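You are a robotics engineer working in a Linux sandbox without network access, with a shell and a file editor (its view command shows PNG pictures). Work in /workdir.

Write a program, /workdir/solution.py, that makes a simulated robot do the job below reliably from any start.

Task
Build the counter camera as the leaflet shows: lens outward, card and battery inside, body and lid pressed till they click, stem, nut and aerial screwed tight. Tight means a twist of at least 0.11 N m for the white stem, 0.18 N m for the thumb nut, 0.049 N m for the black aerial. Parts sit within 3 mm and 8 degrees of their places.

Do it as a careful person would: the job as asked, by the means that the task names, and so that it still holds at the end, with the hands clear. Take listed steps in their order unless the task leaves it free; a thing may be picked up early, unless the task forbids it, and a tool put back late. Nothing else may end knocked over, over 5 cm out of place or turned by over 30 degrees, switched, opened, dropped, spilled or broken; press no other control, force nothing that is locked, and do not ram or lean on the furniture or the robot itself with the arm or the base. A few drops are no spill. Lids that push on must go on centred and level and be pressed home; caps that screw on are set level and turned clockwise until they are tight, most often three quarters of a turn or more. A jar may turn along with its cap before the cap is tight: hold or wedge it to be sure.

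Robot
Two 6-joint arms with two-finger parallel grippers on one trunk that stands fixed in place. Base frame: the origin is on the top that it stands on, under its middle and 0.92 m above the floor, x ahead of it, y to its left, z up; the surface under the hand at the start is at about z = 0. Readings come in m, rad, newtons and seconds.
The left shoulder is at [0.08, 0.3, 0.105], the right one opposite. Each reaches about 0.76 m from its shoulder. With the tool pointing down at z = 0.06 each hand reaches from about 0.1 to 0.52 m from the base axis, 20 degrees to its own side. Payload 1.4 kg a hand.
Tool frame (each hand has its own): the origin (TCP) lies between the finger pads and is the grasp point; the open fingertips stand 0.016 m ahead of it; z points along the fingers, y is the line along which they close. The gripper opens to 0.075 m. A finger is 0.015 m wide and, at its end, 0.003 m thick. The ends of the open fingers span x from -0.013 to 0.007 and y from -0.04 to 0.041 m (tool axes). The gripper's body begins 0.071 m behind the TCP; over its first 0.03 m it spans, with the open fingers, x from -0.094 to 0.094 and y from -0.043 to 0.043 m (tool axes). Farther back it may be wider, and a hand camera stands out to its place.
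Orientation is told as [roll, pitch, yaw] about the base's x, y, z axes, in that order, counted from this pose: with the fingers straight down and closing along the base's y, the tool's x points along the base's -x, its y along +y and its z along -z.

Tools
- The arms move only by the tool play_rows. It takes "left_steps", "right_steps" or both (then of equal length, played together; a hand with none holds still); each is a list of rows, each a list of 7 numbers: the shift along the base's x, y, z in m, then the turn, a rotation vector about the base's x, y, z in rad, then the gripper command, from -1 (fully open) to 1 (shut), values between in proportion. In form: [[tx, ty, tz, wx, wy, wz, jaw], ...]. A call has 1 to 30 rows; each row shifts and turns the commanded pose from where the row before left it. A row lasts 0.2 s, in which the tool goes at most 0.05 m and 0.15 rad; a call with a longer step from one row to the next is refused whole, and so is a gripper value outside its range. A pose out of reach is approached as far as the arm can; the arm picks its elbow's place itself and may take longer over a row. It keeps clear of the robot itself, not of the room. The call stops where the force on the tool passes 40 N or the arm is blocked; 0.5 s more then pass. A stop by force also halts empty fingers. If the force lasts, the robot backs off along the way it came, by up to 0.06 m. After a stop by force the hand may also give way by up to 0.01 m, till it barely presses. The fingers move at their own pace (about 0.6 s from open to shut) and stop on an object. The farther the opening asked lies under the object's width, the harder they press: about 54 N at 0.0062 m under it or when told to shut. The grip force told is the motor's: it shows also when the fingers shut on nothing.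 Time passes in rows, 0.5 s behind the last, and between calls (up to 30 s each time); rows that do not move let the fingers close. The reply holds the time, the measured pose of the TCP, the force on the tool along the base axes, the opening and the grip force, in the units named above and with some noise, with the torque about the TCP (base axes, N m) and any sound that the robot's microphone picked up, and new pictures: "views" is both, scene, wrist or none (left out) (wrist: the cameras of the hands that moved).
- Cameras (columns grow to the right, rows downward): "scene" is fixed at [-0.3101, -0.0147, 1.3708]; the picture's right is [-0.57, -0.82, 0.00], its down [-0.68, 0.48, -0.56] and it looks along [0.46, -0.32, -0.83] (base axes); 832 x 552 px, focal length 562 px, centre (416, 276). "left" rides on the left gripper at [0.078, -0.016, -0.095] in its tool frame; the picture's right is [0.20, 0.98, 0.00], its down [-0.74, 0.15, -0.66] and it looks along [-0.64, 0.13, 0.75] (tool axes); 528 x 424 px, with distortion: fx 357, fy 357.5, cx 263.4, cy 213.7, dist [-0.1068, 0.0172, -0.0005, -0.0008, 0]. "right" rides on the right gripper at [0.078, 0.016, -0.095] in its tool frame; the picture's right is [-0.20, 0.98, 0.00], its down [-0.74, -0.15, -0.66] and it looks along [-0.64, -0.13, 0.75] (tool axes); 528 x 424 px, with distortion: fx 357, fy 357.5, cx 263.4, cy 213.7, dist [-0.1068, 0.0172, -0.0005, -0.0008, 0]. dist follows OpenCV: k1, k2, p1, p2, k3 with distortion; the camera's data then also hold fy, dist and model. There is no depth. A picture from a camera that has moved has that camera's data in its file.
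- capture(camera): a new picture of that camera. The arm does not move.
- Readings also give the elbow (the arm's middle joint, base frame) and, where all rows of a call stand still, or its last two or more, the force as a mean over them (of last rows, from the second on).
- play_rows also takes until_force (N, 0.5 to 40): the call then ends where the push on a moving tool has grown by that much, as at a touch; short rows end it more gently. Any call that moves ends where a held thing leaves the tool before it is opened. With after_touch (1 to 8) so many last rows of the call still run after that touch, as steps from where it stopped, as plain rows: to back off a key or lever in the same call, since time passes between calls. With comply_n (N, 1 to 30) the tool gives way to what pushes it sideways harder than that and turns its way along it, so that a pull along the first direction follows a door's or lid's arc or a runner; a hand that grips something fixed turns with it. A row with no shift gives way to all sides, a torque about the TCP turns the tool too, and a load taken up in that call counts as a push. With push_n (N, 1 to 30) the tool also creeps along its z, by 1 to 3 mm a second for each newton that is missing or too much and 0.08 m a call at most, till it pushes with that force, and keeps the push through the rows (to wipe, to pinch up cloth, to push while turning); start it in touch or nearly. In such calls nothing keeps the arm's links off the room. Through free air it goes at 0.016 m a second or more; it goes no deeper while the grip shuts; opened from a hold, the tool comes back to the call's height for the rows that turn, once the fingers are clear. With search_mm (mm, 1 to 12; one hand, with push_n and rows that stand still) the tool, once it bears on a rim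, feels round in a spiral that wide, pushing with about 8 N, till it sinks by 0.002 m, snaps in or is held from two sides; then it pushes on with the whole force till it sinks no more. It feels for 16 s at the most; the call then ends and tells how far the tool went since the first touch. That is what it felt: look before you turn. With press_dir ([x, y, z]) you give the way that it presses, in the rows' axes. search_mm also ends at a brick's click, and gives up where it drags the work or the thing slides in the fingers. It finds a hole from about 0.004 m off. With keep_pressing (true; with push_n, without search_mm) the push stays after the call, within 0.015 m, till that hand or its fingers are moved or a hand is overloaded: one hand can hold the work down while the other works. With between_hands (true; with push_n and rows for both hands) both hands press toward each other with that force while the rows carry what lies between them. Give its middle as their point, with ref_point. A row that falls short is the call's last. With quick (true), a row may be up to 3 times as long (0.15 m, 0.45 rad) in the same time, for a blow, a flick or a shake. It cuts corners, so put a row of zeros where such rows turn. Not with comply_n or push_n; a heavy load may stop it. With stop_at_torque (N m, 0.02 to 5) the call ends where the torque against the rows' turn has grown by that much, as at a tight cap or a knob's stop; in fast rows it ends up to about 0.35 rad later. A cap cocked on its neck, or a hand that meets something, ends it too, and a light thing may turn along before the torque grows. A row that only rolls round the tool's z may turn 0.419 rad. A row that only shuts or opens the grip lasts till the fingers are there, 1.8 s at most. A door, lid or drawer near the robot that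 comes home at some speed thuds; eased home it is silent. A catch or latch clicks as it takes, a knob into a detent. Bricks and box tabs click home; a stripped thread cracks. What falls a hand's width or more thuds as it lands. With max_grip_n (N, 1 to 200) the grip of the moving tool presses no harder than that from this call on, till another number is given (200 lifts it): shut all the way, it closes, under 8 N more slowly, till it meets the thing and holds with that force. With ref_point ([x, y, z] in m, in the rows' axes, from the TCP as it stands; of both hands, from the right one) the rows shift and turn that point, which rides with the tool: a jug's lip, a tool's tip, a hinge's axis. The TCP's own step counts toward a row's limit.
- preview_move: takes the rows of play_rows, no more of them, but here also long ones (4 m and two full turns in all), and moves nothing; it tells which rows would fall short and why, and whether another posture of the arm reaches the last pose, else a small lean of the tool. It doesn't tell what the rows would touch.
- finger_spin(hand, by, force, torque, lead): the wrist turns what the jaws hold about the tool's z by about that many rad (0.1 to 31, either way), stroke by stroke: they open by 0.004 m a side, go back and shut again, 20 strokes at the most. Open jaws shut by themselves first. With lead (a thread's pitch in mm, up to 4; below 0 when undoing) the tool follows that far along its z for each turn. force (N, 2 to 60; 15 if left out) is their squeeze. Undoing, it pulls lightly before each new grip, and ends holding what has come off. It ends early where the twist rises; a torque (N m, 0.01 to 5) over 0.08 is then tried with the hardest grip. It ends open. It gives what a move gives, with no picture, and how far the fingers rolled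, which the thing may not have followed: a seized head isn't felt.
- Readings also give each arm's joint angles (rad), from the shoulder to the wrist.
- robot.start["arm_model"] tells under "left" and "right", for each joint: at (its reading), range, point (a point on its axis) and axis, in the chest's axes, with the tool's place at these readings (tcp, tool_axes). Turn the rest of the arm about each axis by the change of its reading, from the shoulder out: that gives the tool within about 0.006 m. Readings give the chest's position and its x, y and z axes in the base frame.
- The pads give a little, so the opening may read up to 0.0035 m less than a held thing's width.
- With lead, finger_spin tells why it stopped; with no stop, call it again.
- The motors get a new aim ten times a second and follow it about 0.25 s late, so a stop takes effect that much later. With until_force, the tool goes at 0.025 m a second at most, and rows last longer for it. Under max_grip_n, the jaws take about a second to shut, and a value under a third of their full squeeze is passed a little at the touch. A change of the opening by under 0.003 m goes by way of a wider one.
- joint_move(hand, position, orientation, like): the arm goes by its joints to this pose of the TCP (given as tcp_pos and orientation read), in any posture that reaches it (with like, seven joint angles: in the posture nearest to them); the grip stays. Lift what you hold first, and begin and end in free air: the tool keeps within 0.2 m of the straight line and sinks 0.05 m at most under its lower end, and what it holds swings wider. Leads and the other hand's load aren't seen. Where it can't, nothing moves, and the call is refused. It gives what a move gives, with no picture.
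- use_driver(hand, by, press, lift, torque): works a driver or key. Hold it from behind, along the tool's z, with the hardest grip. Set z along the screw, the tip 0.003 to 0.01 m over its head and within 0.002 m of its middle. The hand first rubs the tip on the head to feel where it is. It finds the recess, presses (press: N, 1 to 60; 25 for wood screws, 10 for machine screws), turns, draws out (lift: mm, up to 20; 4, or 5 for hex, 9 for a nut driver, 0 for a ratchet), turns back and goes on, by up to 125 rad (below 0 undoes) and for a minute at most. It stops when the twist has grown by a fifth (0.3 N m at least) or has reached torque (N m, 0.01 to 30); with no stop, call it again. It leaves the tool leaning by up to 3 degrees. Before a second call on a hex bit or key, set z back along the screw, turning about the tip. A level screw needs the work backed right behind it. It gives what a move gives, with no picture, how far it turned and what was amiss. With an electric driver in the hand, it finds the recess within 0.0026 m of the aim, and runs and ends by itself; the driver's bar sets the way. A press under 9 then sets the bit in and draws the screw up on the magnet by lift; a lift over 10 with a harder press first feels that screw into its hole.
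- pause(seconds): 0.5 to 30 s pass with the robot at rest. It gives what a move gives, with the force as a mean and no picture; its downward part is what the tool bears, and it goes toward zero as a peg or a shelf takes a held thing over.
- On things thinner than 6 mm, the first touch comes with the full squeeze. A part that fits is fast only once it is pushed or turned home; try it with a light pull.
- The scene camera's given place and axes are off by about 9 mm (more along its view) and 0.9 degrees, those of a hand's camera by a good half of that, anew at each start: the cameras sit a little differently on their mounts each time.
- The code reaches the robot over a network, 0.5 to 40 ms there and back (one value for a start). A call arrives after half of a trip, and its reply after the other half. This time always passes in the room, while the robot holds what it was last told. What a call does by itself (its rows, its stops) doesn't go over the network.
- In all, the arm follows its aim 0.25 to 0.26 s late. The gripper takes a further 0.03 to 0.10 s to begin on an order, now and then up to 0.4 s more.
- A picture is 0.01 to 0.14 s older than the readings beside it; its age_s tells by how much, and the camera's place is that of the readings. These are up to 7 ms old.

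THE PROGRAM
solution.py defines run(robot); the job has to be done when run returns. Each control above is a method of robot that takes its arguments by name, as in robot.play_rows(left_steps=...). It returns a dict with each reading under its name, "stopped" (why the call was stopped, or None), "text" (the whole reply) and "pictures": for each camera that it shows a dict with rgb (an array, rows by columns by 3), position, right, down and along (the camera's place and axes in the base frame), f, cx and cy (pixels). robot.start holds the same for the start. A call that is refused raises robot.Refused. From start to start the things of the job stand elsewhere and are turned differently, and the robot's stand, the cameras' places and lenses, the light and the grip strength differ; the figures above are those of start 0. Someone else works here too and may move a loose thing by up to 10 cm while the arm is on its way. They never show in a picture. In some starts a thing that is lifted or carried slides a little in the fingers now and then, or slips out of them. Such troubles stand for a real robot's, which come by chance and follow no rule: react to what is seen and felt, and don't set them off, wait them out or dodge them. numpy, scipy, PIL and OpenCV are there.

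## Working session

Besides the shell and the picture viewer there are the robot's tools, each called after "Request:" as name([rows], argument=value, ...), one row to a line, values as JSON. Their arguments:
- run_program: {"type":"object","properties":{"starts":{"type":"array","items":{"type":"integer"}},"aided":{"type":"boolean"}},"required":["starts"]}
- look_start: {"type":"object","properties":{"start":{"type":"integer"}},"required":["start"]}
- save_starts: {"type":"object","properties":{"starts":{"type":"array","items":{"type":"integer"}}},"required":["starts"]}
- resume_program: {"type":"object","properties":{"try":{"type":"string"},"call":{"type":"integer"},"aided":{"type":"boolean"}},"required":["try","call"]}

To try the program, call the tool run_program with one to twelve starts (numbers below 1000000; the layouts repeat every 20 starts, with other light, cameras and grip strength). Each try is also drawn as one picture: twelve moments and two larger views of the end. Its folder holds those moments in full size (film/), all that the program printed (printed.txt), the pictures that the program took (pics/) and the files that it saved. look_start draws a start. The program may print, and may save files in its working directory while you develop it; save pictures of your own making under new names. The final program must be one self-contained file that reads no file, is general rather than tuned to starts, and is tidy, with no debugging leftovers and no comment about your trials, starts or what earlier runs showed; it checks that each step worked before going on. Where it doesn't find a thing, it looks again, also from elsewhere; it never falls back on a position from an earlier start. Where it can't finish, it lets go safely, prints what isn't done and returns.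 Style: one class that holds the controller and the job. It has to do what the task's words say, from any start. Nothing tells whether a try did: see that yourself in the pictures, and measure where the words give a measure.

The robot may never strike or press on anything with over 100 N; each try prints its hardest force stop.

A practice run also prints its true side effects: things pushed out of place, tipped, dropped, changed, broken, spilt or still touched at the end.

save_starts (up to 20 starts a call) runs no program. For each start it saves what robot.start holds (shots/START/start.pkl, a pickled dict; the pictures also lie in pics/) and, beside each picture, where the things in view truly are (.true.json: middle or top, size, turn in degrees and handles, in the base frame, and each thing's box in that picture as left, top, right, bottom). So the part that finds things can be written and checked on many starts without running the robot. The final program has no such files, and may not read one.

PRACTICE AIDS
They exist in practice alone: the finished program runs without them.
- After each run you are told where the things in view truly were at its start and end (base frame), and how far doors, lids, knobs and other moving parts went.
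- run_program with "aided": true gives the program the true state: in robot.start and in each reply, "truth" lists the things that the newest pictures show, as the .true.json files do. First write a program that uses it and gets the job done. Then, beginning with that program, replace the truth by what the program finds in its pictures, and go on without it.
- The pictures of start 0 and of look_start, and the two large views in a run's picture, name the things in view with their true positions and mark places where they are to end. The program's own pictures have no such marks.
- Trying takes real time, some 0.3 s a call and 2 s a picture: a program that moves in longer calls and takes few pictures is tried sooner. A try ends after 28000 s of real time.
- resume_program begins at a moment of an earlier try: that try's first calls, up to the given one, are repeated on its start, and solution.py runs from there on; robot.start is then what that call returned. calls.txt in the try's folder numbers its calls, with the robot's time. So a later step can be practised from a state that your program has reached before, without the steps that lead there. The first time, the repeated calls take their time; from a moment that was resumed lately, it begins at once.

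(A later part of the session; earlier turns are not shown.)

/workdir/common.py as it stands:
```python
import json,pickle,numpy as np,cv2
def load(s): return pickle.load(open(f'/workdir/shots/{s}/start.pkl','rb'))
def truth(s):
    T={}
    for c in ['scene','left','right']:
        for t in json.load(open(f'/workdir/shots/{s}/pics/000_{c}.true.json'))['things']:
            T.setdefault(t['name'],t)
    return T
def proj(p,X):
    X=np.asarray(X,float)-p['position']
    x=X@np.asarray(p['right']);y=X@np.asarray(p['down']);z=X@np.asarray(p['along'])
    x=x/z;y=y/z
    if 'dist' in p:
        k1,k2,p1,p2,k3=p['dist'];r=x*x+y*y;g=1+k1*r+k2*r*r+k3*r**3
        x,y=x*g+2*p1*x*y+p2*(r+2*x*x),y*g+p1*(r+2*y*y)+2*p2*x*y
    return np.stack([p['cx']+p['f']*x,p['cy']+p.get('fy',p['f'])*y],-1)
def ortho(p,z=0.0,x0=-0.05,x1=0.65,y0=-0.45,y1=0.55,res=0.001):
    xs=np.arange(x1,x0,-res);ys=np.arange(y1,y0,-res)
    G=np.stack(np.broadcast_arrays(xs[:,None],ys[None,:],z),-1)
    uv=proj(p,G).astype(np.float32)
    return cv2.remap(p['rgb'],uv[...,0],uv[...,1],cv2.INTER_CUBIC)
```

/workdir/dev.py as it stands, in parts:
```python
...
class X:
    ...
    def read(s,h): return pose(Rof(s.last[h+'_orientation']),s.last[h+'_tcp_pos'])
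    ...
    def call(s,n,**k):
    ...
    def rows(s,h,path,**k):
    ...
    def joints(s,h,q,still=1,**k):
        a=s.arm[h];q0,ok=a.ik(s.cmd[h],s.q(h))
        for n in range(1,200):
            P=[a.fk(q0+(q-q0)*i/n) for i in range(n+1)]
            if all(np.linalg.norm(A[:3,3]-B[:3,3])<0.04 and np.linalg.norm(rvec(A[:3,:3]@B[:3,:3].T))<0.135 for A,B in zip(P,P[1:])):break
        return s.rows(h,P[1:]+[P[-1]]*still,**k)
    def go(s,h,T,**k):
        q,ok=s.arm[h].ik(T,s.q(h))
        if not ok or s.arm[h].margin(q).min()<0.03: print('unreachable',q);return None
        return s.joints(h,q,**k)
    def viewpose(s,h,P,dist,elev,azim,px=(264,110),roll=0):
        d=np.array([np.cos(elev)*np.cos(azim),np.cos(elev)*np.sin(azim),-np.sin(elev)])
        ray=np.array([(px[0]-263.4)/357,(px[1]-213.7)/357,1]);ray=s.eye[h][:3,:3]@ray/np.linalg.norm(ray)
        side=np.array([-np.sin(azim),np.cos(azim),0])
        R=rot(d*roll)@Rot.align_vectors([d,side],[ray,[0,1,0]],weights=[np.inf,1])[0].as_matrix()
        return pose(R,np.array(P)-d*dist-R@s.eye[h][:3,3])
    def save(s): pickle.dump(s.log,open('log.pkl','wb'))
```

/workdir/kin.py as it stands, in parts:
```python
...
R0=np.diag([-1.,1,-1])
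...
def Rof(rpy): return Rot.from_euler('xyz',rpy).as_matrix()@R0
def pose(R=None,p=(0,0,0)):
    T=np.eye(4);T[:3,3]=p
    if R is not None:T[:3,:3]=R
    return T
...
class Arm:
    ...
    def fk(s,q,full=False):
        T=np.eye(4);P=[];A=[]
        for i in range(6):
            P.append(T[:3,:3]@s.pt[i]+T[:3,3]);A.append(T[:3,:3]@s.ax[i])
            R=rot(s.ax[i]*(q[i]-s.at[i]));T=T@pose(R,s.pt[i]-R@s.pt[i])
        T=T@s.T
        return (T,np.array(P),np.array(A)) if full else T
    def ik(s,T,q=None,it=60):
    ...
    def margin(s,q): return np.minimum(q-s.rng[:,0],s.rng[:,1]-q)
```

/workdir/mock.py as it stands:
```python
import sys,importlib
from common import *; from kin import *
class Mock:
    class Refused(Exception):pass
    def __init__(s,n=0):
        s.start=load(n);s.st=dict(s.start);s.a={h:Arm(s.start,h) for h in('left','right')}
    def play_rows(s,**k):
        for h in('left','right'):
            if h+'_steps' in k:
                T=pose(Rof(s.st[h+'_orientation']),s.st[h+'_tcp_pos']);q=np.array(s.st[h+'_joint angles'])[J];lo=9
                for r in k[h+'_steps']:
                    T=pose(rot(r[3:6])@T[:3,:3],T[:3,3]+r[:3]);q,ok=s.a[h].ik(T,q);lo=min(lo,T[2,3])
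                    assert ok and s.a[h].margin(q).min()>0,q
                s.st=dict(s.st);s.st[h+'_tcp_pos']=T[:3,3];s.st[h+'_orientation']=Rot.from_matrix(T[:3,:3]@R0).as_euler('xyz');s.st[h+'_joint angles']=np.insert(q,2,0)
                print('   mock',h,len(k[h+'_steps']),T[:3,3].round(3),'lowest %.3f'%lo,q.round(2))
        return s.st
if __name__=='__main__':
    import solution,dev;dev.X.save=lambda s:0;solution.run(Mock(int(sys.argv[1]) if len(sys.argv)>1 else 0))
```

View /workdir/v/a.png

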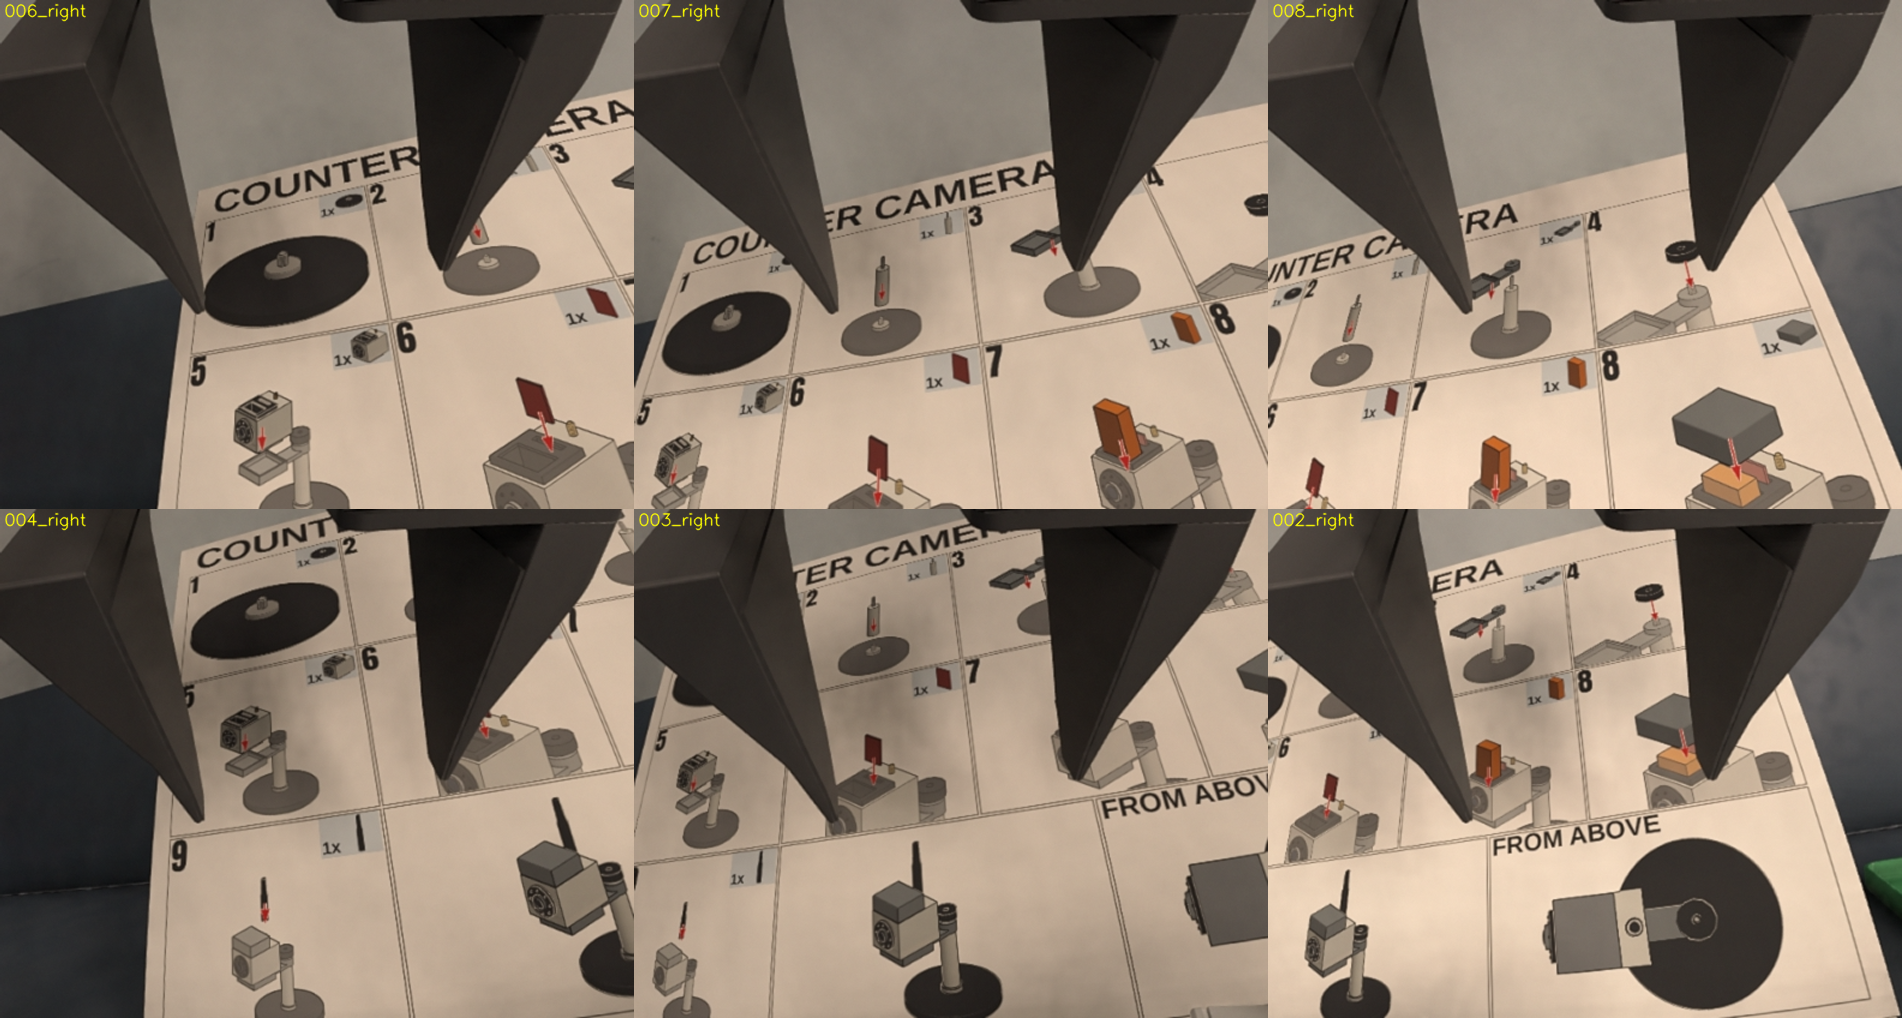

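View /workdir/v/b.png

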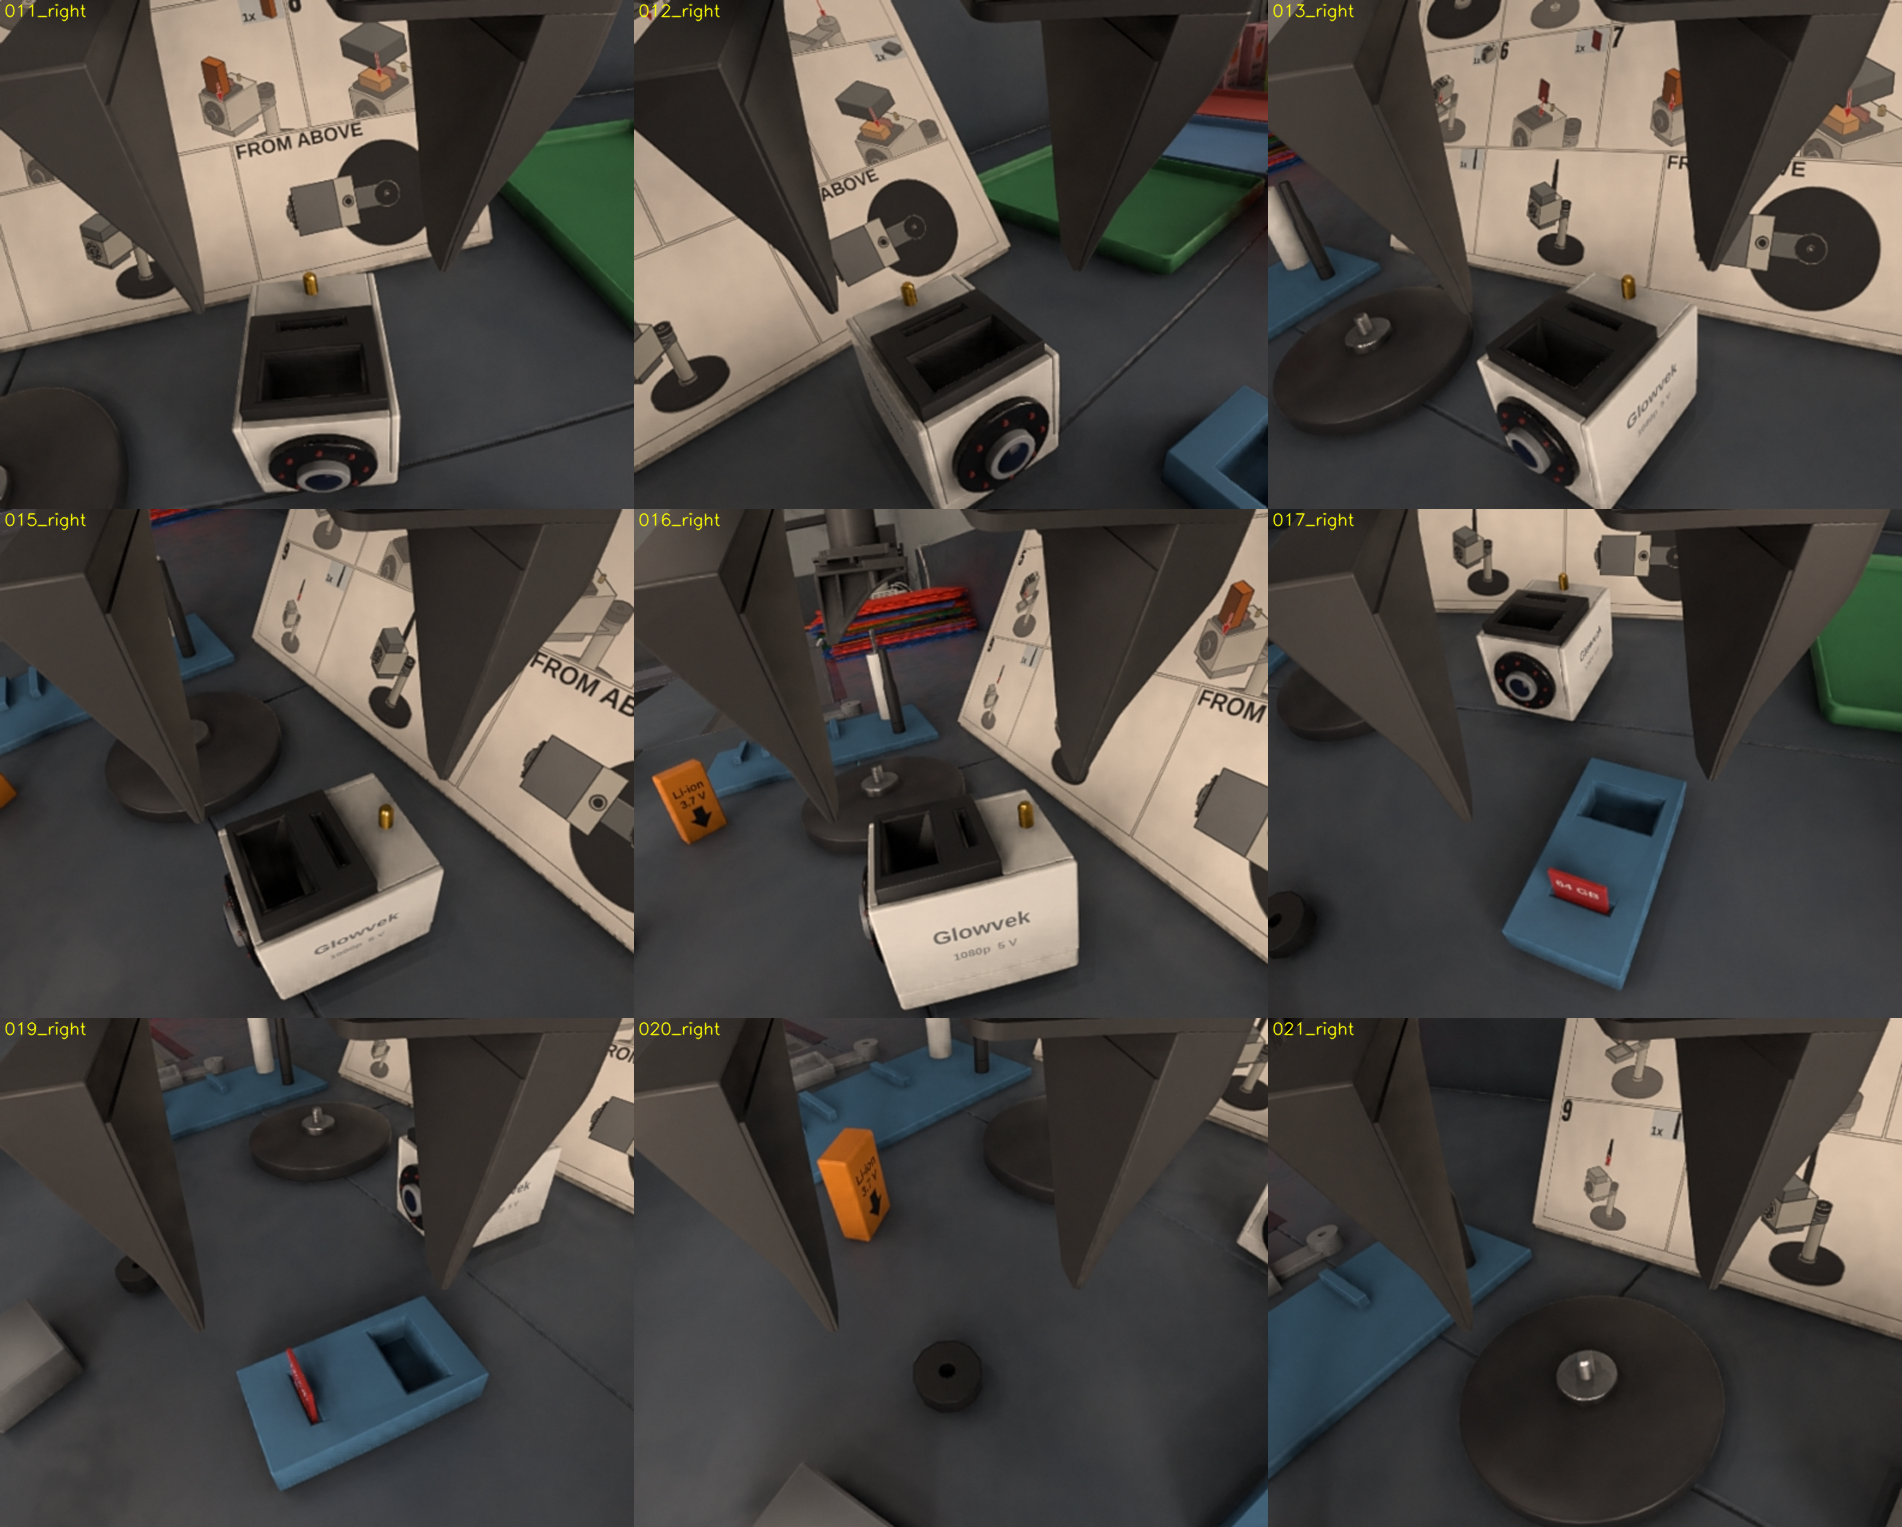

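View /workdir/v/c.png

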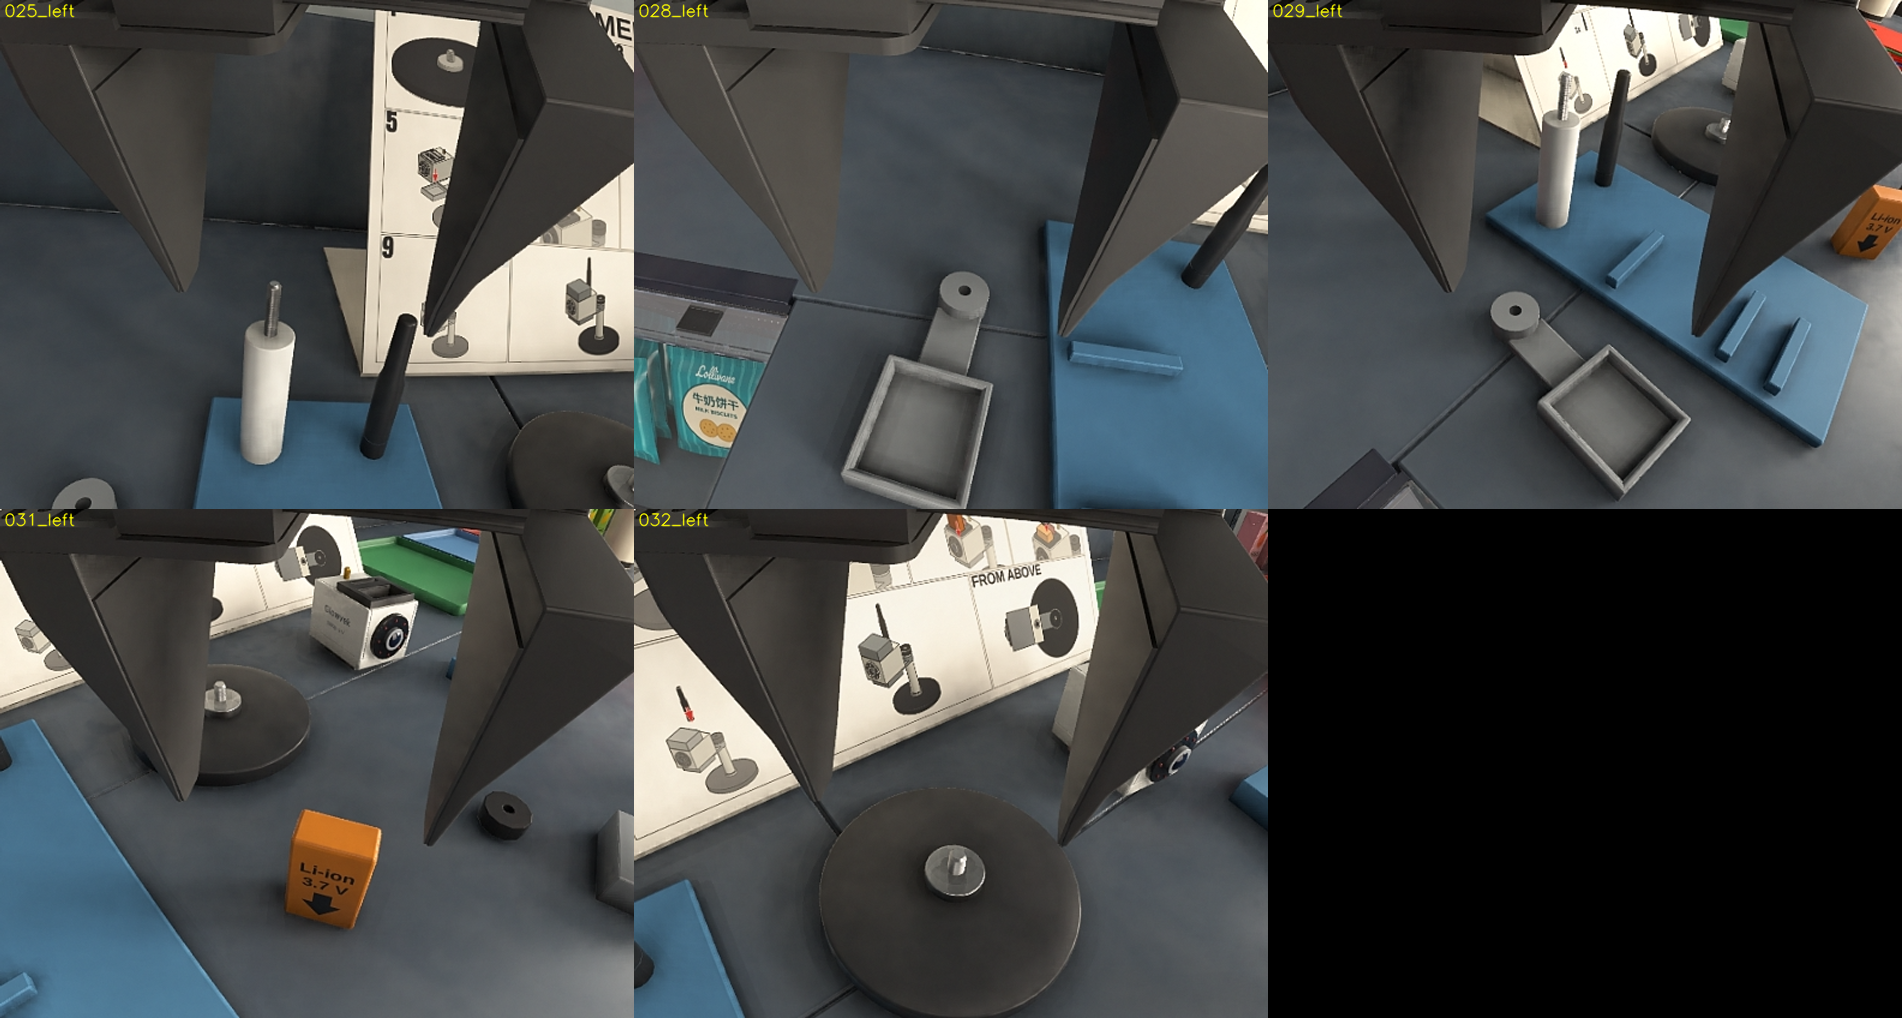

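```bash
cd /workdir; cat > solution.py <<'E'
import sys; sys.path.insert(0,'/workdir')
from dev import *
D=np.radians
def rpy(T): return [float(v) for v in Rot.from_matrix(T[:3,:3]@R0).as_euler('xyz')]
def run(robot):
    x=X(robot); rec=[]
    try:
        for h,sg in(('left',1),('right',-1)):
            x.go(h,pose(Rof([0,-0.3,0]),[0.33,0.3*sg,0.19]))
        h='left';a=x.arm[h]
        T=pose(Rof([0,-0.1,-0.7]),[0.25,0.12,0.14])
        x.go(h,T)
        r=x.call('joint_move',hand=h,position=[float(v) for v in T[:3,3]],orientation=rpy(T)); x.cmd[h]=T
        q0,_=a.ik(T,x.q(h))
        def step(q,tag):
            x.rows(h,[a.fk(q)]); rec.append((tag,q.copy(),a.ik(x.read(h),q)[0],x.last[h+'_contact_force'],x.last[h+'_torque']))
        seq=[1,2,3,4,6,8,7,6,5,4,3,2,1,0,-2,-4,-3,-2,-1,0,1,2,0]
        for k in seq:
            step(q0+k*np.array([0.004,0.004,-0.004,0.008,0.008,0.008]),'all')
        for k in range(3):
            x.call('pause',seconds=1.0); rec.append(('pause',q0.copy(),a.ik(x.read(h),q0)[0],x.last[h+'_contact_force'],x.last[h+'_torque']))
        for amp in (0.01,0.02,0.04):
            for sg in (1,-1):
                x.rows(h,[a.fk(q0+sg*amp*np.array([1,1,-1,1.5,1.5,1.5])*(-0.7)**i*(0.5 if i==0 else 1)) for i in range(7)]);step(q0,'dither')
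        rng=np.random.default_rng(0)
        for k in range(14):
            T=pose(Rof([rng.uniform(-.2,.2),rng.uniform(-.7,-.3),rng.uniform(-.9,0.2)]),[rng.uniform(.22,.42),rng.uniform(0.05,.3),rng.uniform(.15,.22)])
            q,ok=a.ik(T,q0)
            if ok and a.margin(q).min()>0.05:
                x.joints(h,q);rec.append(('far',q.copy(),a.ik(x.read(h),q)[0],x.last[h+'_contact_force'],x.last[h+'_torque']))
        x.go('right',x.viewpose('right',(0.25,0.1,0.2),0.33,D(5),D(75),px=(264,120)))
        for yaw,jaw in((-0.7,-1),(0.1,-1),(0.9,-1),(0.9,1),(-1.5,1),(-1.5,0),(-2.4,0)):
            x.jaw['left']=jaw
            x.go('left',pose(Rof([0,0,yaw]),[0.25,0.1,0.145]),still=4,views='wrist');x.call('capture',camera='right')
        for jaw in(-1,-0.5,0,0.4,0.7,1):
            x.jaw['right']=jaw;x.rows('right',[x.cmd['right']]*3,views='wrist')
    finally:
        x.save();pickle.dump(rec,open('rec.pkl','wb'))
E
cat >> mock.py <<'E'
E
sed -i 's/^if __name__/    def __getattr__(s,n): return lambda **k: s.st\nif __name__/' mock.py; python3 mock.py | grep -v '^#' | tail -32; rm -f rec.pkl
```

```text
   mock left 7 [0.249 0.12  0.14 ] lowest 0.140 [0.76 0.04 1.71 1.3  1.58 0.06]
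   mock left 1 [0.25 0.12 0.14] lowest 0.140 [0.75 0.04 1.72 1.29 1.58 0.05]
   mock left 7 [0.251 0.12  0.14 ] lowest 0.140 [0.75 0.03 1.72 1.28 1.57 0.05]
   mock left 1 [0.25 0.12 0.14] lowest 0.140 [0.75 0.04 1.72 1.29 1.58 0.05]
   mock left 6 [0.223 0.253 0.214] lowest 0.161 [ 0.09 -0.63  1.93  1.35  1.21 -0.66]
   mock left 7 [0.407 0.254 0.15 ] lowest 0.150 [ 0.14  0.09  1.65  1.    1.55 -0.15]
   mock left 6 [0.255 0.266 0.188] lowest 0.168 [ 0.39 -0.68  2.11  1.08  1.9   0.24]
   mock left 9 [0.245 0.218 0.195] lowest 0.186 [ 0.23 -0.45  1.91  1.29  1.2  -0.59]
   mock left 10 [0.416 0.221 0.196] lowest 0.196 [0.3  0.1  1.48 1.09 1.86 0.44]
   mock left 9 [0.364 0.181 0.172] lowest 0.172 [ 0.35 -0.12  1.8   0.93  1.44 -0.34]
   mock left 8 [0.292 0.193 0.173] lowest 0.170 [ 0.46 -0.18  1.79  1.24  1.75  0.56]
   mock left 6 [0.398 0.107 0.194] lowest 0.177 [0.55 0.12 1.48 0.98 1.65 0.06]
   mock left 8 [0.268 0.269 0.154] lowest 0.154 [ 0.01 -0.4   2.04  1.14  1.4  -0.02]
   mock left 7 [0.379 0.108 0.154] lowest 0.154 [ 0.54 -0.03  1.83  0.7   1.58  0.11]
   mock left 4 [0.336 0.125 0.197] lowest 0.168 [ 0.49 -0.14  1.74  0.96  1.36 -0.26]
   mock left 5 [0.241 0.207 0.215] lowest 0.201 [ 0.37 -0.31  1.71  1.43  1.41 -0.12]
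   mock left 3 [0.305 0.205 0.22 ] lowest 0.219 [ 0.35 -0.09  1.52  1.39  1.55  0.  ]
   mock left 5 [0.319 0.182 0.205] lowest 0.205 [ 0.59 -0.11  1.64  1.25  1.98  0.5 ]
   mock right 13 [ 0.202 -0.102  0.247] lowest 0.194 [ 0.58 -0.65  2.04  0.91  0.89 -0.5 ]
   mock left 11 [0.25  0.1   0.145] lowest 0.145 [0.8  0.18 1.54 1.41 1.57 0.1 ]
   mock left 10 [0.25  0.1   0.145] lowest 0.145 [0.7  0.13 1.61 1.4  1.57 0.8 ]
   mock left 10 [0.25  0.1   0.145] lowest 0.145 [0.65 0.   1.74 1.4  1.57 1.55]
   mock left 5 [0.25  0.1   0.145] lowest 0.145 [0.65 0.   1.74 1.4  1.57 1.55]
   mock left 22 [0.25  0.1   0.145] lowest 0.145 [ 0.9   0.15  1.58  1.41  1.57 -0.6 ]
   mock left 5 [0.25  0.1   0.145] lowest 0.145 [ 0.9   0.15  1.58  1.41  1.57 -0.6 ]
   mock left 11 [0.25  0.1   0.145] lowest 0.145 [ 0.97  0.03  1.72  1.4   1.57 -1.43]
   mock right 3 [ 0.202 -0.102  0.247] lowest 0.247 [ 0.58 -0.65  2.04  0.91  0.89 -0.5 ]
   mock right 3 [ 0.202 -0.102  0.247] lowest 0.247 [ 0.58 -0.65  2.04  0.91  0.89 -0.5 ]
   mock right 3 [ 0.202 -0.102  0.247] lowest 0.247 [ 0.58 -0.65  2.04  0.91  0.89 -0.5 ]
   mock right 3 [ 0.202 -0.102  0.247] lowest 0.247 [ 0.58 -0.65  2.04  0.91  0.89 -0.5 ]
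   mock right 3 [ 0.202 -0.102  0.247] lowest 0.247 [ 0.58 -0.65  2.04  0.91  0.89 -0.5 ]
   mock right 3 [ 0.202 -0.102  0.247] lowest 0.247 [ 0.58 -0.65  2.04  0.91  0.89 -0.5 ]
```

Request:
run_program(starts=[0,1,8])

```text
start 0: the program ran to its end; ended at 101 s after 77 calls; force stops 0; side effects: none; picture: runs/004_start0/film.png
truly, at the start (base frame, m): round black foot middle [0.399, 0.032, 0.017], turned -63.0 degrees; grey arm middle [0.355, 0.307, 0.007], turned -98.0 degrees; red memory card middle [0.264, -0.184, 0.024], turned -98.0 degrees; orange battery middle [0.255, 0.074, 0.029], turned 33.0 degrees; white stem middle [0.438, 0.224, 0.059], turned -90.0 degrees; thumb nut middle [0.221, -0.046, 0.008], turned 156.0 degrees; white camera body middle [0.414, -0.125, 0.036], turned -98.0 degrees; grey lid middle [0.141, -0.076, 0.012], turned 108.0 degrees; black aerial middle [0.438, 0.164, 0.052], turned -90.0 degrees; blue parts board middle [0.353, 0.195, 0.01], turned -90.0 degrees; blue parts block middle [0.289, -0.188, 0.01], turned -98.0 degrees; green tray middle [0.527, -0.387, 0.008], turned -90.0 degrees; small green bag middle [0.298, -0.47, 0.049], its own corners [[0.194, -0.388, 0.049], [0.184, -0.538, 0.049], [0.384, -0.551, 0.048], [0.394, -0.401, 0.048]], 100% lying open; small red bag middle [0.296, -0.467, 0.045], its own corners [[0.187, -0.392, 0.044], [0.186, -0.542, 0.045], [0.386, -0.542, 0.044], [0.387, -0.392, 0.044]], 100% lying open; small red bag middle [0.297, -0.469, 0.041], its own corners [[0.187, -0.394, 0.041], [0.188, -0.544, 0.041], [0.388, -0.544, 0.04], [0.387, -0.394, 0.04]], 100% lying open; small blue bag middle [0.294, -0.468, 0.037], its own corners [[0.185, -0.394,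 0.037], [0.185, -0.544, 0.036], [0.385, -0.543, 0.036], [0.385, -0.393, 0.036]], 100% lying open
truly, at the end (base frame, m): round black foot middle [0.399, 0.032, 0.017], turned -63.0 degrees; grey arm middle [0.355, 0.307, 0.007], turned -98.0 degrees; red memory card middle [0.264, -0.184, 0.024], turned -98.0 degrees; orange battery middle [0.255, 0.074, 0.029], turned 33.0 degrees; white stem middle [0.438, 0.224, 0.059], turned -90.0 degrees; thumb nut middle [0.221, -0.046, 0.008], turned 156.0 degrees; white camera body middle [0.414, -0.125, 0.036], turned -98.0 degrees; grey lid middle [0.141, -0.076, 0.012], turned 108.0 degrees; black aerial middle [0.438, 0.164, 0.052], turned -90.0 degrees; blue parts board middle [0.353, 0.195, 0.01], turned -90.0 degrees; blue parts block middle [0.289, -0.188, 0.01], turned -98.0 degrees; spares drawer middle [0.042, 0.09, -0.092], slid to 0.0 (shut 0.0, open 0.25); camera leaflet middle [0.606, -0.047, 0.133], turned -87.0 degrees; small red bag middle [0.296, -0.467, 0.045], its own corners [[0.187, -0.392, 0.044], [0.186, -0.542, 0.045], [0.386, -0.542, 0.044], [0.387, -0.392, 0.044]], 100% lying open; small green bag middle [0.298, -0.47, 0.049], its own corners [[0.194, -0.388, 0.049], [0.184, -0.538, 0.049], [0.384, -0.551, 0.048], [0.394, -0.401, 0.048]], 100% lying open; small red bag middle [0.297, -0.469, 0.041], its own corners [[0.187, -0.394, 0.041], [0.188, -0.544, 0.041], [0.388, -0.544, 0.04], [0.387, -0.394, 0.04]], 100% lying open
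truly, parts that move: spares drawer slides from 0 (shut) to 250 (open) mm: 0 at the start, 0 to 0 on the way, 0 at the end
#1 play_rows 1.7 t 1.4 []
#2 play_rows 1.6 t 2.8 []
#3 play_rows 2.4 t 4.7 []
#4 joint_move 0.8 t 5.5 []
#5 play_rows 1.5 t 6.2 []
#6 play_rows 0.7 t 7.0 []
#7 play_rows 0.8 t 7.7 []
#8 play_rows 1.0 t 8.5 []
#9 play_rows 1.0 t 9.2 []
#10 play_rows 1.0 t 10.0 []
#11 play_rows 0.9 t 10.7 []
#12 play_rows 1.7 t 11.5 []
#13 play_rows 1.0 t 12.2 []
#14 play_rows 1.0 t 13.0 []
#15 play_rows 1.0 t 13.7 []
#16 play_rows 1.0 t 14.5 []
#17 play_rows 0.9 t 15.2 []
#18 play_rows 0.9 t 16.0 []
#19 play_rows 1.7 t 16.7 []
#20 play_rows 0.9 t 17.5 []
#21 play_rows 0.9 t 18.2 []
#22 play_rows 0.9 t 19.0 []
#23 play_rows 0.9 t 19.7 []
#24 play_rows 0.9 t 20.5 []
#25 play_rows 1.0 t 21.2 []
#26 play_rows 1.8 t 22.0 []
#27 play_rows 0.8 t 22.7 []
#28 pause 1.5 t 24.3 []
#29 pause 1.6 t 25.8 []
#30 pause 1.7 t 27.3 []
#31 play_rows 2.3 t 29.3 []
#32 play_rows 0.6 t 30.0 []
#33 play_rows 2.0 t 32.0 []
#34 play_rows 1.3 t 32.7 []
#35 play_rows 2.6 t 34.7 []
#36 play_rows 0.8 t 35.4 []
#37 play_rows 1.6 t 37.4 []
#38 play_rows 0.8 t 38.1 []
#39 play_rows 3.1 t 40.1 []
#40 play_rows 0.9 t 40.9 []
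#41 play_rows 2.3 t 42.9 []
#42 play_rows 0.9 t 43.6 []
#43 play_rows 2.7 t 45.4 []
#44 play_rows 2.0 t 47.4 []
#45 play_rows 1.6 t 49.1 []
#46 play_rows 2.8 t 51.5 []
#47 play_rows 3.0 t 54.1 []
#48 play_rows 2.5 t 56.4 []
#49 play_rows 3.4 t 58.6 []
#50 play_rows 2.0 t 60.3 []
#51 play_rows 2.3 t 62.5 []
#52 play_rows 3.0 t 64.5 []
#53 play_rows 1.6 t 65.8 []
#54 play_rows 1.9 t 67.4 []
#55 play_rows 1.4 t 68.5 []
#56 play_rows 2.5 t 70.1 []
#57 play_rows 3.6 t 73.3 []
#58 play_rows 3.9 t 76.0 []
#59 capture 3.1 t None ['taken']
#60 play_rows 3.5 t 78.6 []
#61 capture 1.1 t None ['taken']
#62 play_rows 4.5 t 81.2 []
#63 capture 1.5 t None ['taken']
#64 play_rows 3.6 t 83.2 []
#65 capture 1.1 t None ['taken']
#66 play_rows 7.5 t 88.3 []
#67 capture 1.4 t None ['taken']
#68 play_rows 3.4 t 90.1 []
#69 capture 1.1 t None ['taken']
#70 play_rows 4.8 t 92.9 []
#71 capture 1.0 t None ['taken']
#72 play_rows 2.7 t 94.1 []
#73 play_rows 3.2 t 95.5 []
#74 play_rows 2.7 t 96.8 []
#75 play_rows 2.8 t 98.2 []
#76 play_rows 2.7 t 99.6 []
#77 play_rows 3.2 t 100.9 []

start 1: the program ran to its end; ended at 100 s after 77 calls; force stops 0; side effects: none; picture: runs/004_start1/film.png
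truly, at the start (base frame, m): round black foot middle [0.35, 0.02, 0.017], turned -90.0 degrees; grey arm middle [0.22, 0.256, 0.015], turned 95.0 degrees; orange battery middle [0.461, -0.004, 0.029], turned 64.0 degrees; white stem middle [0.45, 0.261, 0.059], turned -93.0 degrees; thumb nut middle [0.232, -0.072, 0.008], turned 66.0 degrees; white camera body middle [0.443, -0.161, 0.036], turned -115.0 degrees; grey lid middle [0.112, -0.016, 0.012], turned 112.0 degrees; black aerial middle [0.446, 0.202, 0.052], turned -93.0 degrees; blue parts board middle [0.363, 0.236, 0.01], turned -93.0 degrees; green tray middle [0.527, -0.387, 0.008], turned -90.0 degrees; blue parts block middle [0.272, -0.169, 0.01], turned -56.0 degrees; small green bag middle [0.298, -0.47, 0.049], its own corners [[0.194, -0.388, 0.049], [0.184, -0.538, 0.049], [0.384, -0.551, 0.048], [0.394, -0.401, 0.048]], 100% lying open; small red bag middle [0.296, -0.467, 0.045], its own corners [[0.187, -0.392, 0.044], [0.186, -0.542, 0.045], [0.386, -0.542, 0.044], [0.387, -0.392, 0.044]], 100% lying open; small red bag middle [0.297, -0.469, 0.041], its own corners [[0.187, -0.394, 0.041], [0.188, -0.544, 0.041], [0.388, -0.544, 0.04], [0.387, -0.394, 0.04]], 100% lying open; small blue bag middle [0.294, -0.468, 0.037], its own corners [[0.185, -0.394, 0.037], [0.185, -0.544, 0.036], [0.385, -0.543, 0.036], [0.385, -0.393, 0.036]], 100% lying open; small red bag middle [0.293, -0.465, 0.033], its own corners [[0.178, -0.399, 0.032], [0.189, -0.548, 0.032], [0.389, -0.533, 0.032], [0.377, -0.384, 0.032]], 100% lying open
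truly, at the end (base frame, m): round black foot middle [0.35, 0.02, 0.017], turned -90.0 degrees; grey arm middle [0.22, 0.256, 0.015], turned 95.0 degrees; red memory card middle [0.251, -0.184, 0.024], turned -56.0 degrees; orange battery middle [0.461, -0.004, 0.029], turned 64.0 degrees; white stem middle [0.45, 0.261, 0.059], turned -93.0 degrees; thumb nut middle [0.232, -0.072, 0.008], turned 66.0 degrees; white camera body middle [0.443, -0.161, 0.036], turned -115.0 degrees; grey lid middle [0.112, -0.016, 0.012], turned 112.0 degrees; black aerial middle [0.446, 0.202, 0.052], turned -93.0 degrees; blue parts board middle [0.363, 0.236, 0.01], turned -93.0 degrees; blue parts block middle [0.272, -0.169, 0.01], turned -56.0 degrees; spares drawer middle [0.042, 0.09, -0.092], slid to 0.0 (shut 0.0, open 0.25); camera leaflet middle [0.621, -0.061, 0.133], turned -93.0 degrees; small red bag middle [0.296, -0.467, 0.045], its own corners [[0.187, -0.392, 0.044], [0.186, -0.542, 0.045], [0.386, -0.542, 0.044], [0.387, -0.392, 0.044]], 100% lying open; small green bag middle [0.298, -0.47, 0.049], its own corners [[0.194, -0.388, 0.049], [0.184, -0.538, 0.049], [0.384, -0.551, 0.048], [0.394, -0.401, 0.048]], 100% lying open; small red bag middle [0.297, -0.469, 0.041], its own corners [[0.187, -0.394, 0.041], [0.188, -0.544, 0.041], [0.388, -0.544, 0.04], [0.387, -0.394, 0.04]], 100% lying open
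truly, parts that move: spares drawer slides from 0 (shut) to 250 (open) mm: 0 at the start, 0 to 0 on the way, 0 at the end; stationery drawer slides from 0 (shut) to 250 (open) mm: 0 at the start, 0 to 0 on the way, 0 at the end
#1 play_rows 2.1 t 1.4 []
#2 play_rows 1.8 t 2.7 []
#3 play_rows 2.2 t 4.7 []
#4 joint_move 1.0 t 5.4 []
#5 play_rows 2.0 t 6.2 []
#6 play_rows 0.9 t 6.9 []
#7 play_rows 1.0 t 7.6 []
#8 play_rows 1.0 t 8.4 []
#9 play_rows 0.9 t 9.1 []
#10 play_rows 1.0 t 9.9 []
#11 play_rows 1.0 t 10.6 []
#12 play_rows 1.6 t 11.3 []
#13 play_rows 1.0 t 12.1 []
#14 play_rows 1.0 t 12.8 []
#15 play_rows 1.1 t 13.6 []
#16 play_rows 1.0 t 14.3 []
#17 play_rows 0.9 t 15.1 []
#18 play_rows 0.9 t 15.8 []
#19 play_rows 1.6 t 16.5 []
#20 play_rows 0.8 t 17.3 []
#21 play_rows 1.3 t 18.2 []
#22 play_rows 0.9 t 19.0 []
#23 play_rows 0.9 t 19.7 []
#24 play_rows 0.9 t 20.4 []
#25 play_rows 1.1 t 21.2 []
#26 play_rows 1.7 t 21.9 []
#27 play_rows 0.8 t 22.7 []
#28 pause 1.5 t 24.2 []
#29 pause 1.3 t 25.7 []
#30 pause 1.5 t 27.3 []
#31 play_rows 3.2 t 29.2 []
#32 play_rows 1.0 t 29.9 []
#33 play_rows 2.1 t 31.9 []
#34 play_rows 0.8 t 32.6 []
#35 play_rows 2.8 t 34.6 []
#36 play_rows 0.8 t 35.3 []
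#37 play_rows 1.9 t 37.2 []
#38 play_rows 0.8 t 38.0 []
#39 play_rows 3.1 t 39.9 []
#40 play_rows 1.0 t 40.7 []
#41 play_rows 2.6 t 42.6 []
#42 play_rows 1.2 t 43.4 []
#43 play_rows 3.1 t 45.1 []
#44 play_rows 2.6 t 47.0 []
#45 play_rows 2.4 t 48.8 []
#46 play_rows 3.3 t 51.1 []
#47 play_rows 3.0 t 53.7 []
#48 play_rows 2.3 t 56.0 []
#49 play_rows 2.8 t 58.2 []
#50 play_rows 1.9 t 59.9 []
#51 play_rows 2.4 t 62.1 []
#52 play_rows 3.2 t 64.0 []
#53 play_rows 1.7 t 65.4 []
#54 play_rows 1.8 t 66.9 []
#55 play_rows 1.2 t 68.1 []
#56 play_rows 2.8 t 69.6 []
#57 play_rows 3.4 t 72.8 []
#58 play_rows 4.3 t 75.5 []
#59 capture 2.9 t None ['taken']
#60 play_rows 3.7 t 78.2 []
#61 capture 1.3 t None ['taken']
#62 play_rows 4.9 t 80.8 []
#63 capture 1.5 t None ['taken']
#64 play_rows 3.6 t 82.7 []
#65 capture 1.0 t None ['taken']
#66 play_rows 7.0 t 87.8 []
#67 capture 1.6 t None ['taken']
#68 play_rows 2.9 t 89.5 []
#69 capture 1.0 t None ['taken']
#70 play_rows 5.0 t 92.3 []
#71 capture 1.0 t None ['taken']
#72 play_rows 2.5 t 93.5 []
#73 play_rows 3.3 t 94.9 []
#74 play_rows 2.7 t 96.2 []
#75 play_rows 2.8 t 97.6 []
#76 play_rows 2.8 t 98.9 []
#77 play_rows 3.1 t 100.3 []

start 8: the program ran to its end; ended at 98 s after 77 calls; force stops 0; side effects: none; picture: runs/004_start8/film.png
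truly, at the start (base frame, m): round black foot middle [0.195, 0.018, 0.017], turned -160.0 degrees; grey arm middle [0.371, 0.116, 0.013], turned 1.0 degrees; red memory card middle [0.229, -0.207, 0.024], turned -77.0 degrees; orange battery middle [0.345, -0.03, 0.029], turned 30.0 degrees; white stem middle [0.447, 0.229, 0.059], turned -85.0 degrees; thumb nut middle [0.528, 0.319, 0.008], turned -129.0 degrees; white camera body middle [0.456, -0.095, 0.036], turned -132.0 degrees; grey lid middle [0.328, -0.099, 0.012], turned -134.0 degrees; black aerial middle [0.452, 0.169, 0.052], turned -85.0 degrees; blue parts board middle [0.365, 0.192, 0.01], turned -85.0 degrees; green tray middle [0.527, -0.387, 0.008], turned -90.0 degrees; blue parts block middle [0.254, -0.201, 0.01], turned -77.0 degrees; small green bag middle [0.298, -0.47, 0.049], its own corners [[0.194, -0.388, 0.049], [0.184, -0.538, 0.049], [0.384, -0.551, 0.048], [0.394, -0.401, 0.048]], 100% lying open; small red bag middle [0.296, -0.467, 0.045], its own corners [[0.187, -0.392, 0.044], [0.186, -0.542, 0.045], [0.386, -0.542, 0.044], [0.387, -0.392, 0.044]], 100% lying open; small red bag middle [0.297, -0.469, 0.041], its own corners [[0.187, -0.394, 0.041], [0.188, -0.544, 0.041], [0.388, -0.544, 0.04], [0.387, -0.394, 0.04]], 100% lying open; small blue bag middle [0.294, -0.468, 0.037], its own corners [[0.185, -0.394, 0.037], [0.185, -0.544, 0.036], [0.385, -0.543, 0.036], [0.385, -0.393, 0.036]], 100% lying open
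truly, at the end (base frame, m): round black foot middle [0.195, 0.018, 0.017], turned -160.0 degrees; grey arm middle [0.371, 0.116, 0.013], turned 1.0 degrees; red memory card middle [0.229, -0.207, 0.024], turned -77.0 degrees; orange battery middle [0.345, -0.03, 0.029], turned 30.0 degrees; white stem middle [0.447, 0.229, 0.059], turned -85.0 degrees; thumb nut middle [0.528, 0.319, 0.008], turned -129.0 degrees; white camera body middle [0.456, -0.095, 0.036], turned -132.0 degrees; grey lid middle [0.328, -0.099, 0.012], turned -134.0 degrees; black aerial middle [0.452, 0.169, 0.052], turned -85.0 degrees; blue parts board middle [0.365, 0.192, 0.01], turned -85.0 degrees; blue parts block middle [0.254, -0.201, 0.01], turned -77.0 degrees; spares drawer middle [0.042, 0.09, -0.092], slid to 0.0 (shut 0.0, open 0.25); camera leaflet middle [0.624, -0.078, 0.133], turned -90.0 degrees; small red bag middle [0.296, -0.467, 0.045], its own corners [[0.187, -0.392, 0.044], [0.186, -0.542, 0.045], [0.386, -0.542, 0.044], [0.387, -0.392, 0.044]], 100% lying open; small green bag middle [0.298, -0.47, 0.049], its own corners [[0.194, -0.388, 0.049], [0.184, -0.538, 0.049], [0.384, -0.551, 0.048], [0.394, -0.401, 0.048]], 100% lying open; small red bag middle [0.297, -0.469, 0.041], its own corners [[0.187, -0.394, 0.041], [0.188, -0.544, 0.041], [0.388, -0.544, 0.04], [0.387, -0.394, 0.04]], 100% lying open
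truly, parts that move: spares drawer slides from 0 (shut) to 250 (open) mm: 0 at the start, 0 to 0 on the way, 0 at the end
#1 play_rows 1.8 t 1.4 []
#2 play_rows 1.6 t 2.7 []
#3 play_rows 2.2 t 4.6 []
#4 joint_move 1.1 t 5.3 []
#5 play_rows 1.8 t 6.0 []
#6 play_rows 0.8 t 6.8 []
#7 play_rows 0.7 t 7.5 []
#8 play_rows 0.8 t 8.2 []
#9 play_rows 0.8 t 8.9 []
#10 play_rows 1.1 t 9.6 []
#11 play_rows 1.1 t 10.3 []
#12 play_rows 1.0 t 11.0 []
#13 play_rows 1.8 t 11.8 []
#14 play_rows 1.0 t 12.5 []
#15 play_rows 1.0 t 13.2 []
#16 play_rows 1.0 t 13.9 []
#17 play_rows 1.0 t 14.6 []
#18 play_rows 0.9 t 15.3 []
#19 play_rows 1.0 t 16.0 []
#20 play_rows 1.0 t 16.7 []
#21 play_rows 1.7 t 17.4 []
#22 play_rows 0.8 t 18.2 []
#23 play_rows 1.0 t 18.9 []
#24 play_rows 1.0 t 19.6 []
#25 play_rows 1.0 t 20.3 []
#26 play_rows 1.1 t 21.0 []
#27 play_rows 0.7 t 21.7 []
#28 pause 1.2 t 23.2 []
#29 pause 2.1 t 24.7 []
#30 pause 1.4 t 26.2 []
#31 play_rows 2.2 t 28.1 []
#32 play_rows 1.1 t 28.9 []
#33 play_rows 3.6 t 30.8 []
#34 play_rows 1.1 t 31.5 []
#35 play_rows 2.5 t 33.4 []
#36 play_rows 1.0 t 34.1 []
#37 play_rows 3.1 t 36.0 []
#38 play_rows 0.9 t 36.7 []
#39 play_rows 2.4 t 38.6 []
#40 play_rows 1.0 t 39.4 []
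#41 play_rows 3.4 t 41.3 []
#42 play_rows 1.2 t 42.0 []
#43 play_rows 2.4 t 43.7 []
#44 play_rows 2.9 t 45.6 []
#45 play_rows 3.1 t 47.4 []
#46 play_rows 2.9 t 49.7 []
#47 play_rows 2.8 t 52.2 []
#48 play_rows 3.5 t 54.5 []
#49 play_rows 2.2 t 56.7 []
#50 play_rows 2.1 t 58.4 []
#51 play_rows 3.5 t 60.5 []
#52 play_rows 2.4 t 62.4 []
#53 play_rows 1.7 t 63.8 []
#54 play_rows 2.5 t 65.3 []
#55 play_rows 1.5 t 66.4 []
#56 play_rows 1.9 t 67.9 []
#57 play_rows 4.0 t 71.0 []
#58 play_rows 5.4 t 73.8 []
#59 capture 2.8 t None ['taken']
#60 play_rows 4.8 t 76.3 []
#61 capture 1.5 t None ['taken']
#62 play_rows 4.6 t 78.8 []
#63 capture 1.1 t None ['taken']
#64 play_rows 3.3 t 80.8 []
#65 capture 1.2 t None ['taken']
#66 play_rows 6.2 t 85.7 []
#67 capture 1.3 t None ['taken']
#68 play_rows 3.2 t 87.5 []
#69 capture 1.1 t None ['taken']
#70 play_rows 4.4 t 90.2 []
#71 capture 1.0 t None ['taken']
#72 play_rows 2.6 t 91.4 []
#73 play_rows 3.1 t 92.7 []
#74 play_rows 2.8 t 94.0 []
#75 play_rows 2.7 t 95.3 []
#76 play_rows 2.6 t 96.7 []
#77 play_rows 3.2 t 98.0 []
```

```bash
cd /workdir; ls runs; stat -c '%y %n' runs/*/solution.py runs/*/log.pkl
```

```text
002_start0
003_start0
004_start0
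004_start1
004_start8
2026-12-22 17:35:01.880144329 +0000 runs/002_start0/solution.py
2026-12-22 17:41:26.390682833 +0000 runs/003_start0/solution.py
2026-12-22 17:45:35.958235910 +0000 runs/004_start0/solution.py
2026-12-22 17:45:34.587600382 +0000 runs/004_start1/solution.py
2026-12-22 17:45:39.129763804 +0000 runs/004_start8/solution.py
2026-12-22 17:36:17.736064366 +0000 runs/002_start0/log.pkl
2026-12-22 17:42:55.828046488 +0000 runs/003_start0/log.pkl
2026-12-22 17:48:06.944032516 +0000 runs/004_start0/log.pkl
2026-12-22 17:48:10.708032347 +0000 runs/004_start1/log.pkl
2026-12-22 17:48:17.876032025 +0000 runs/004_start8/log.pkl
```

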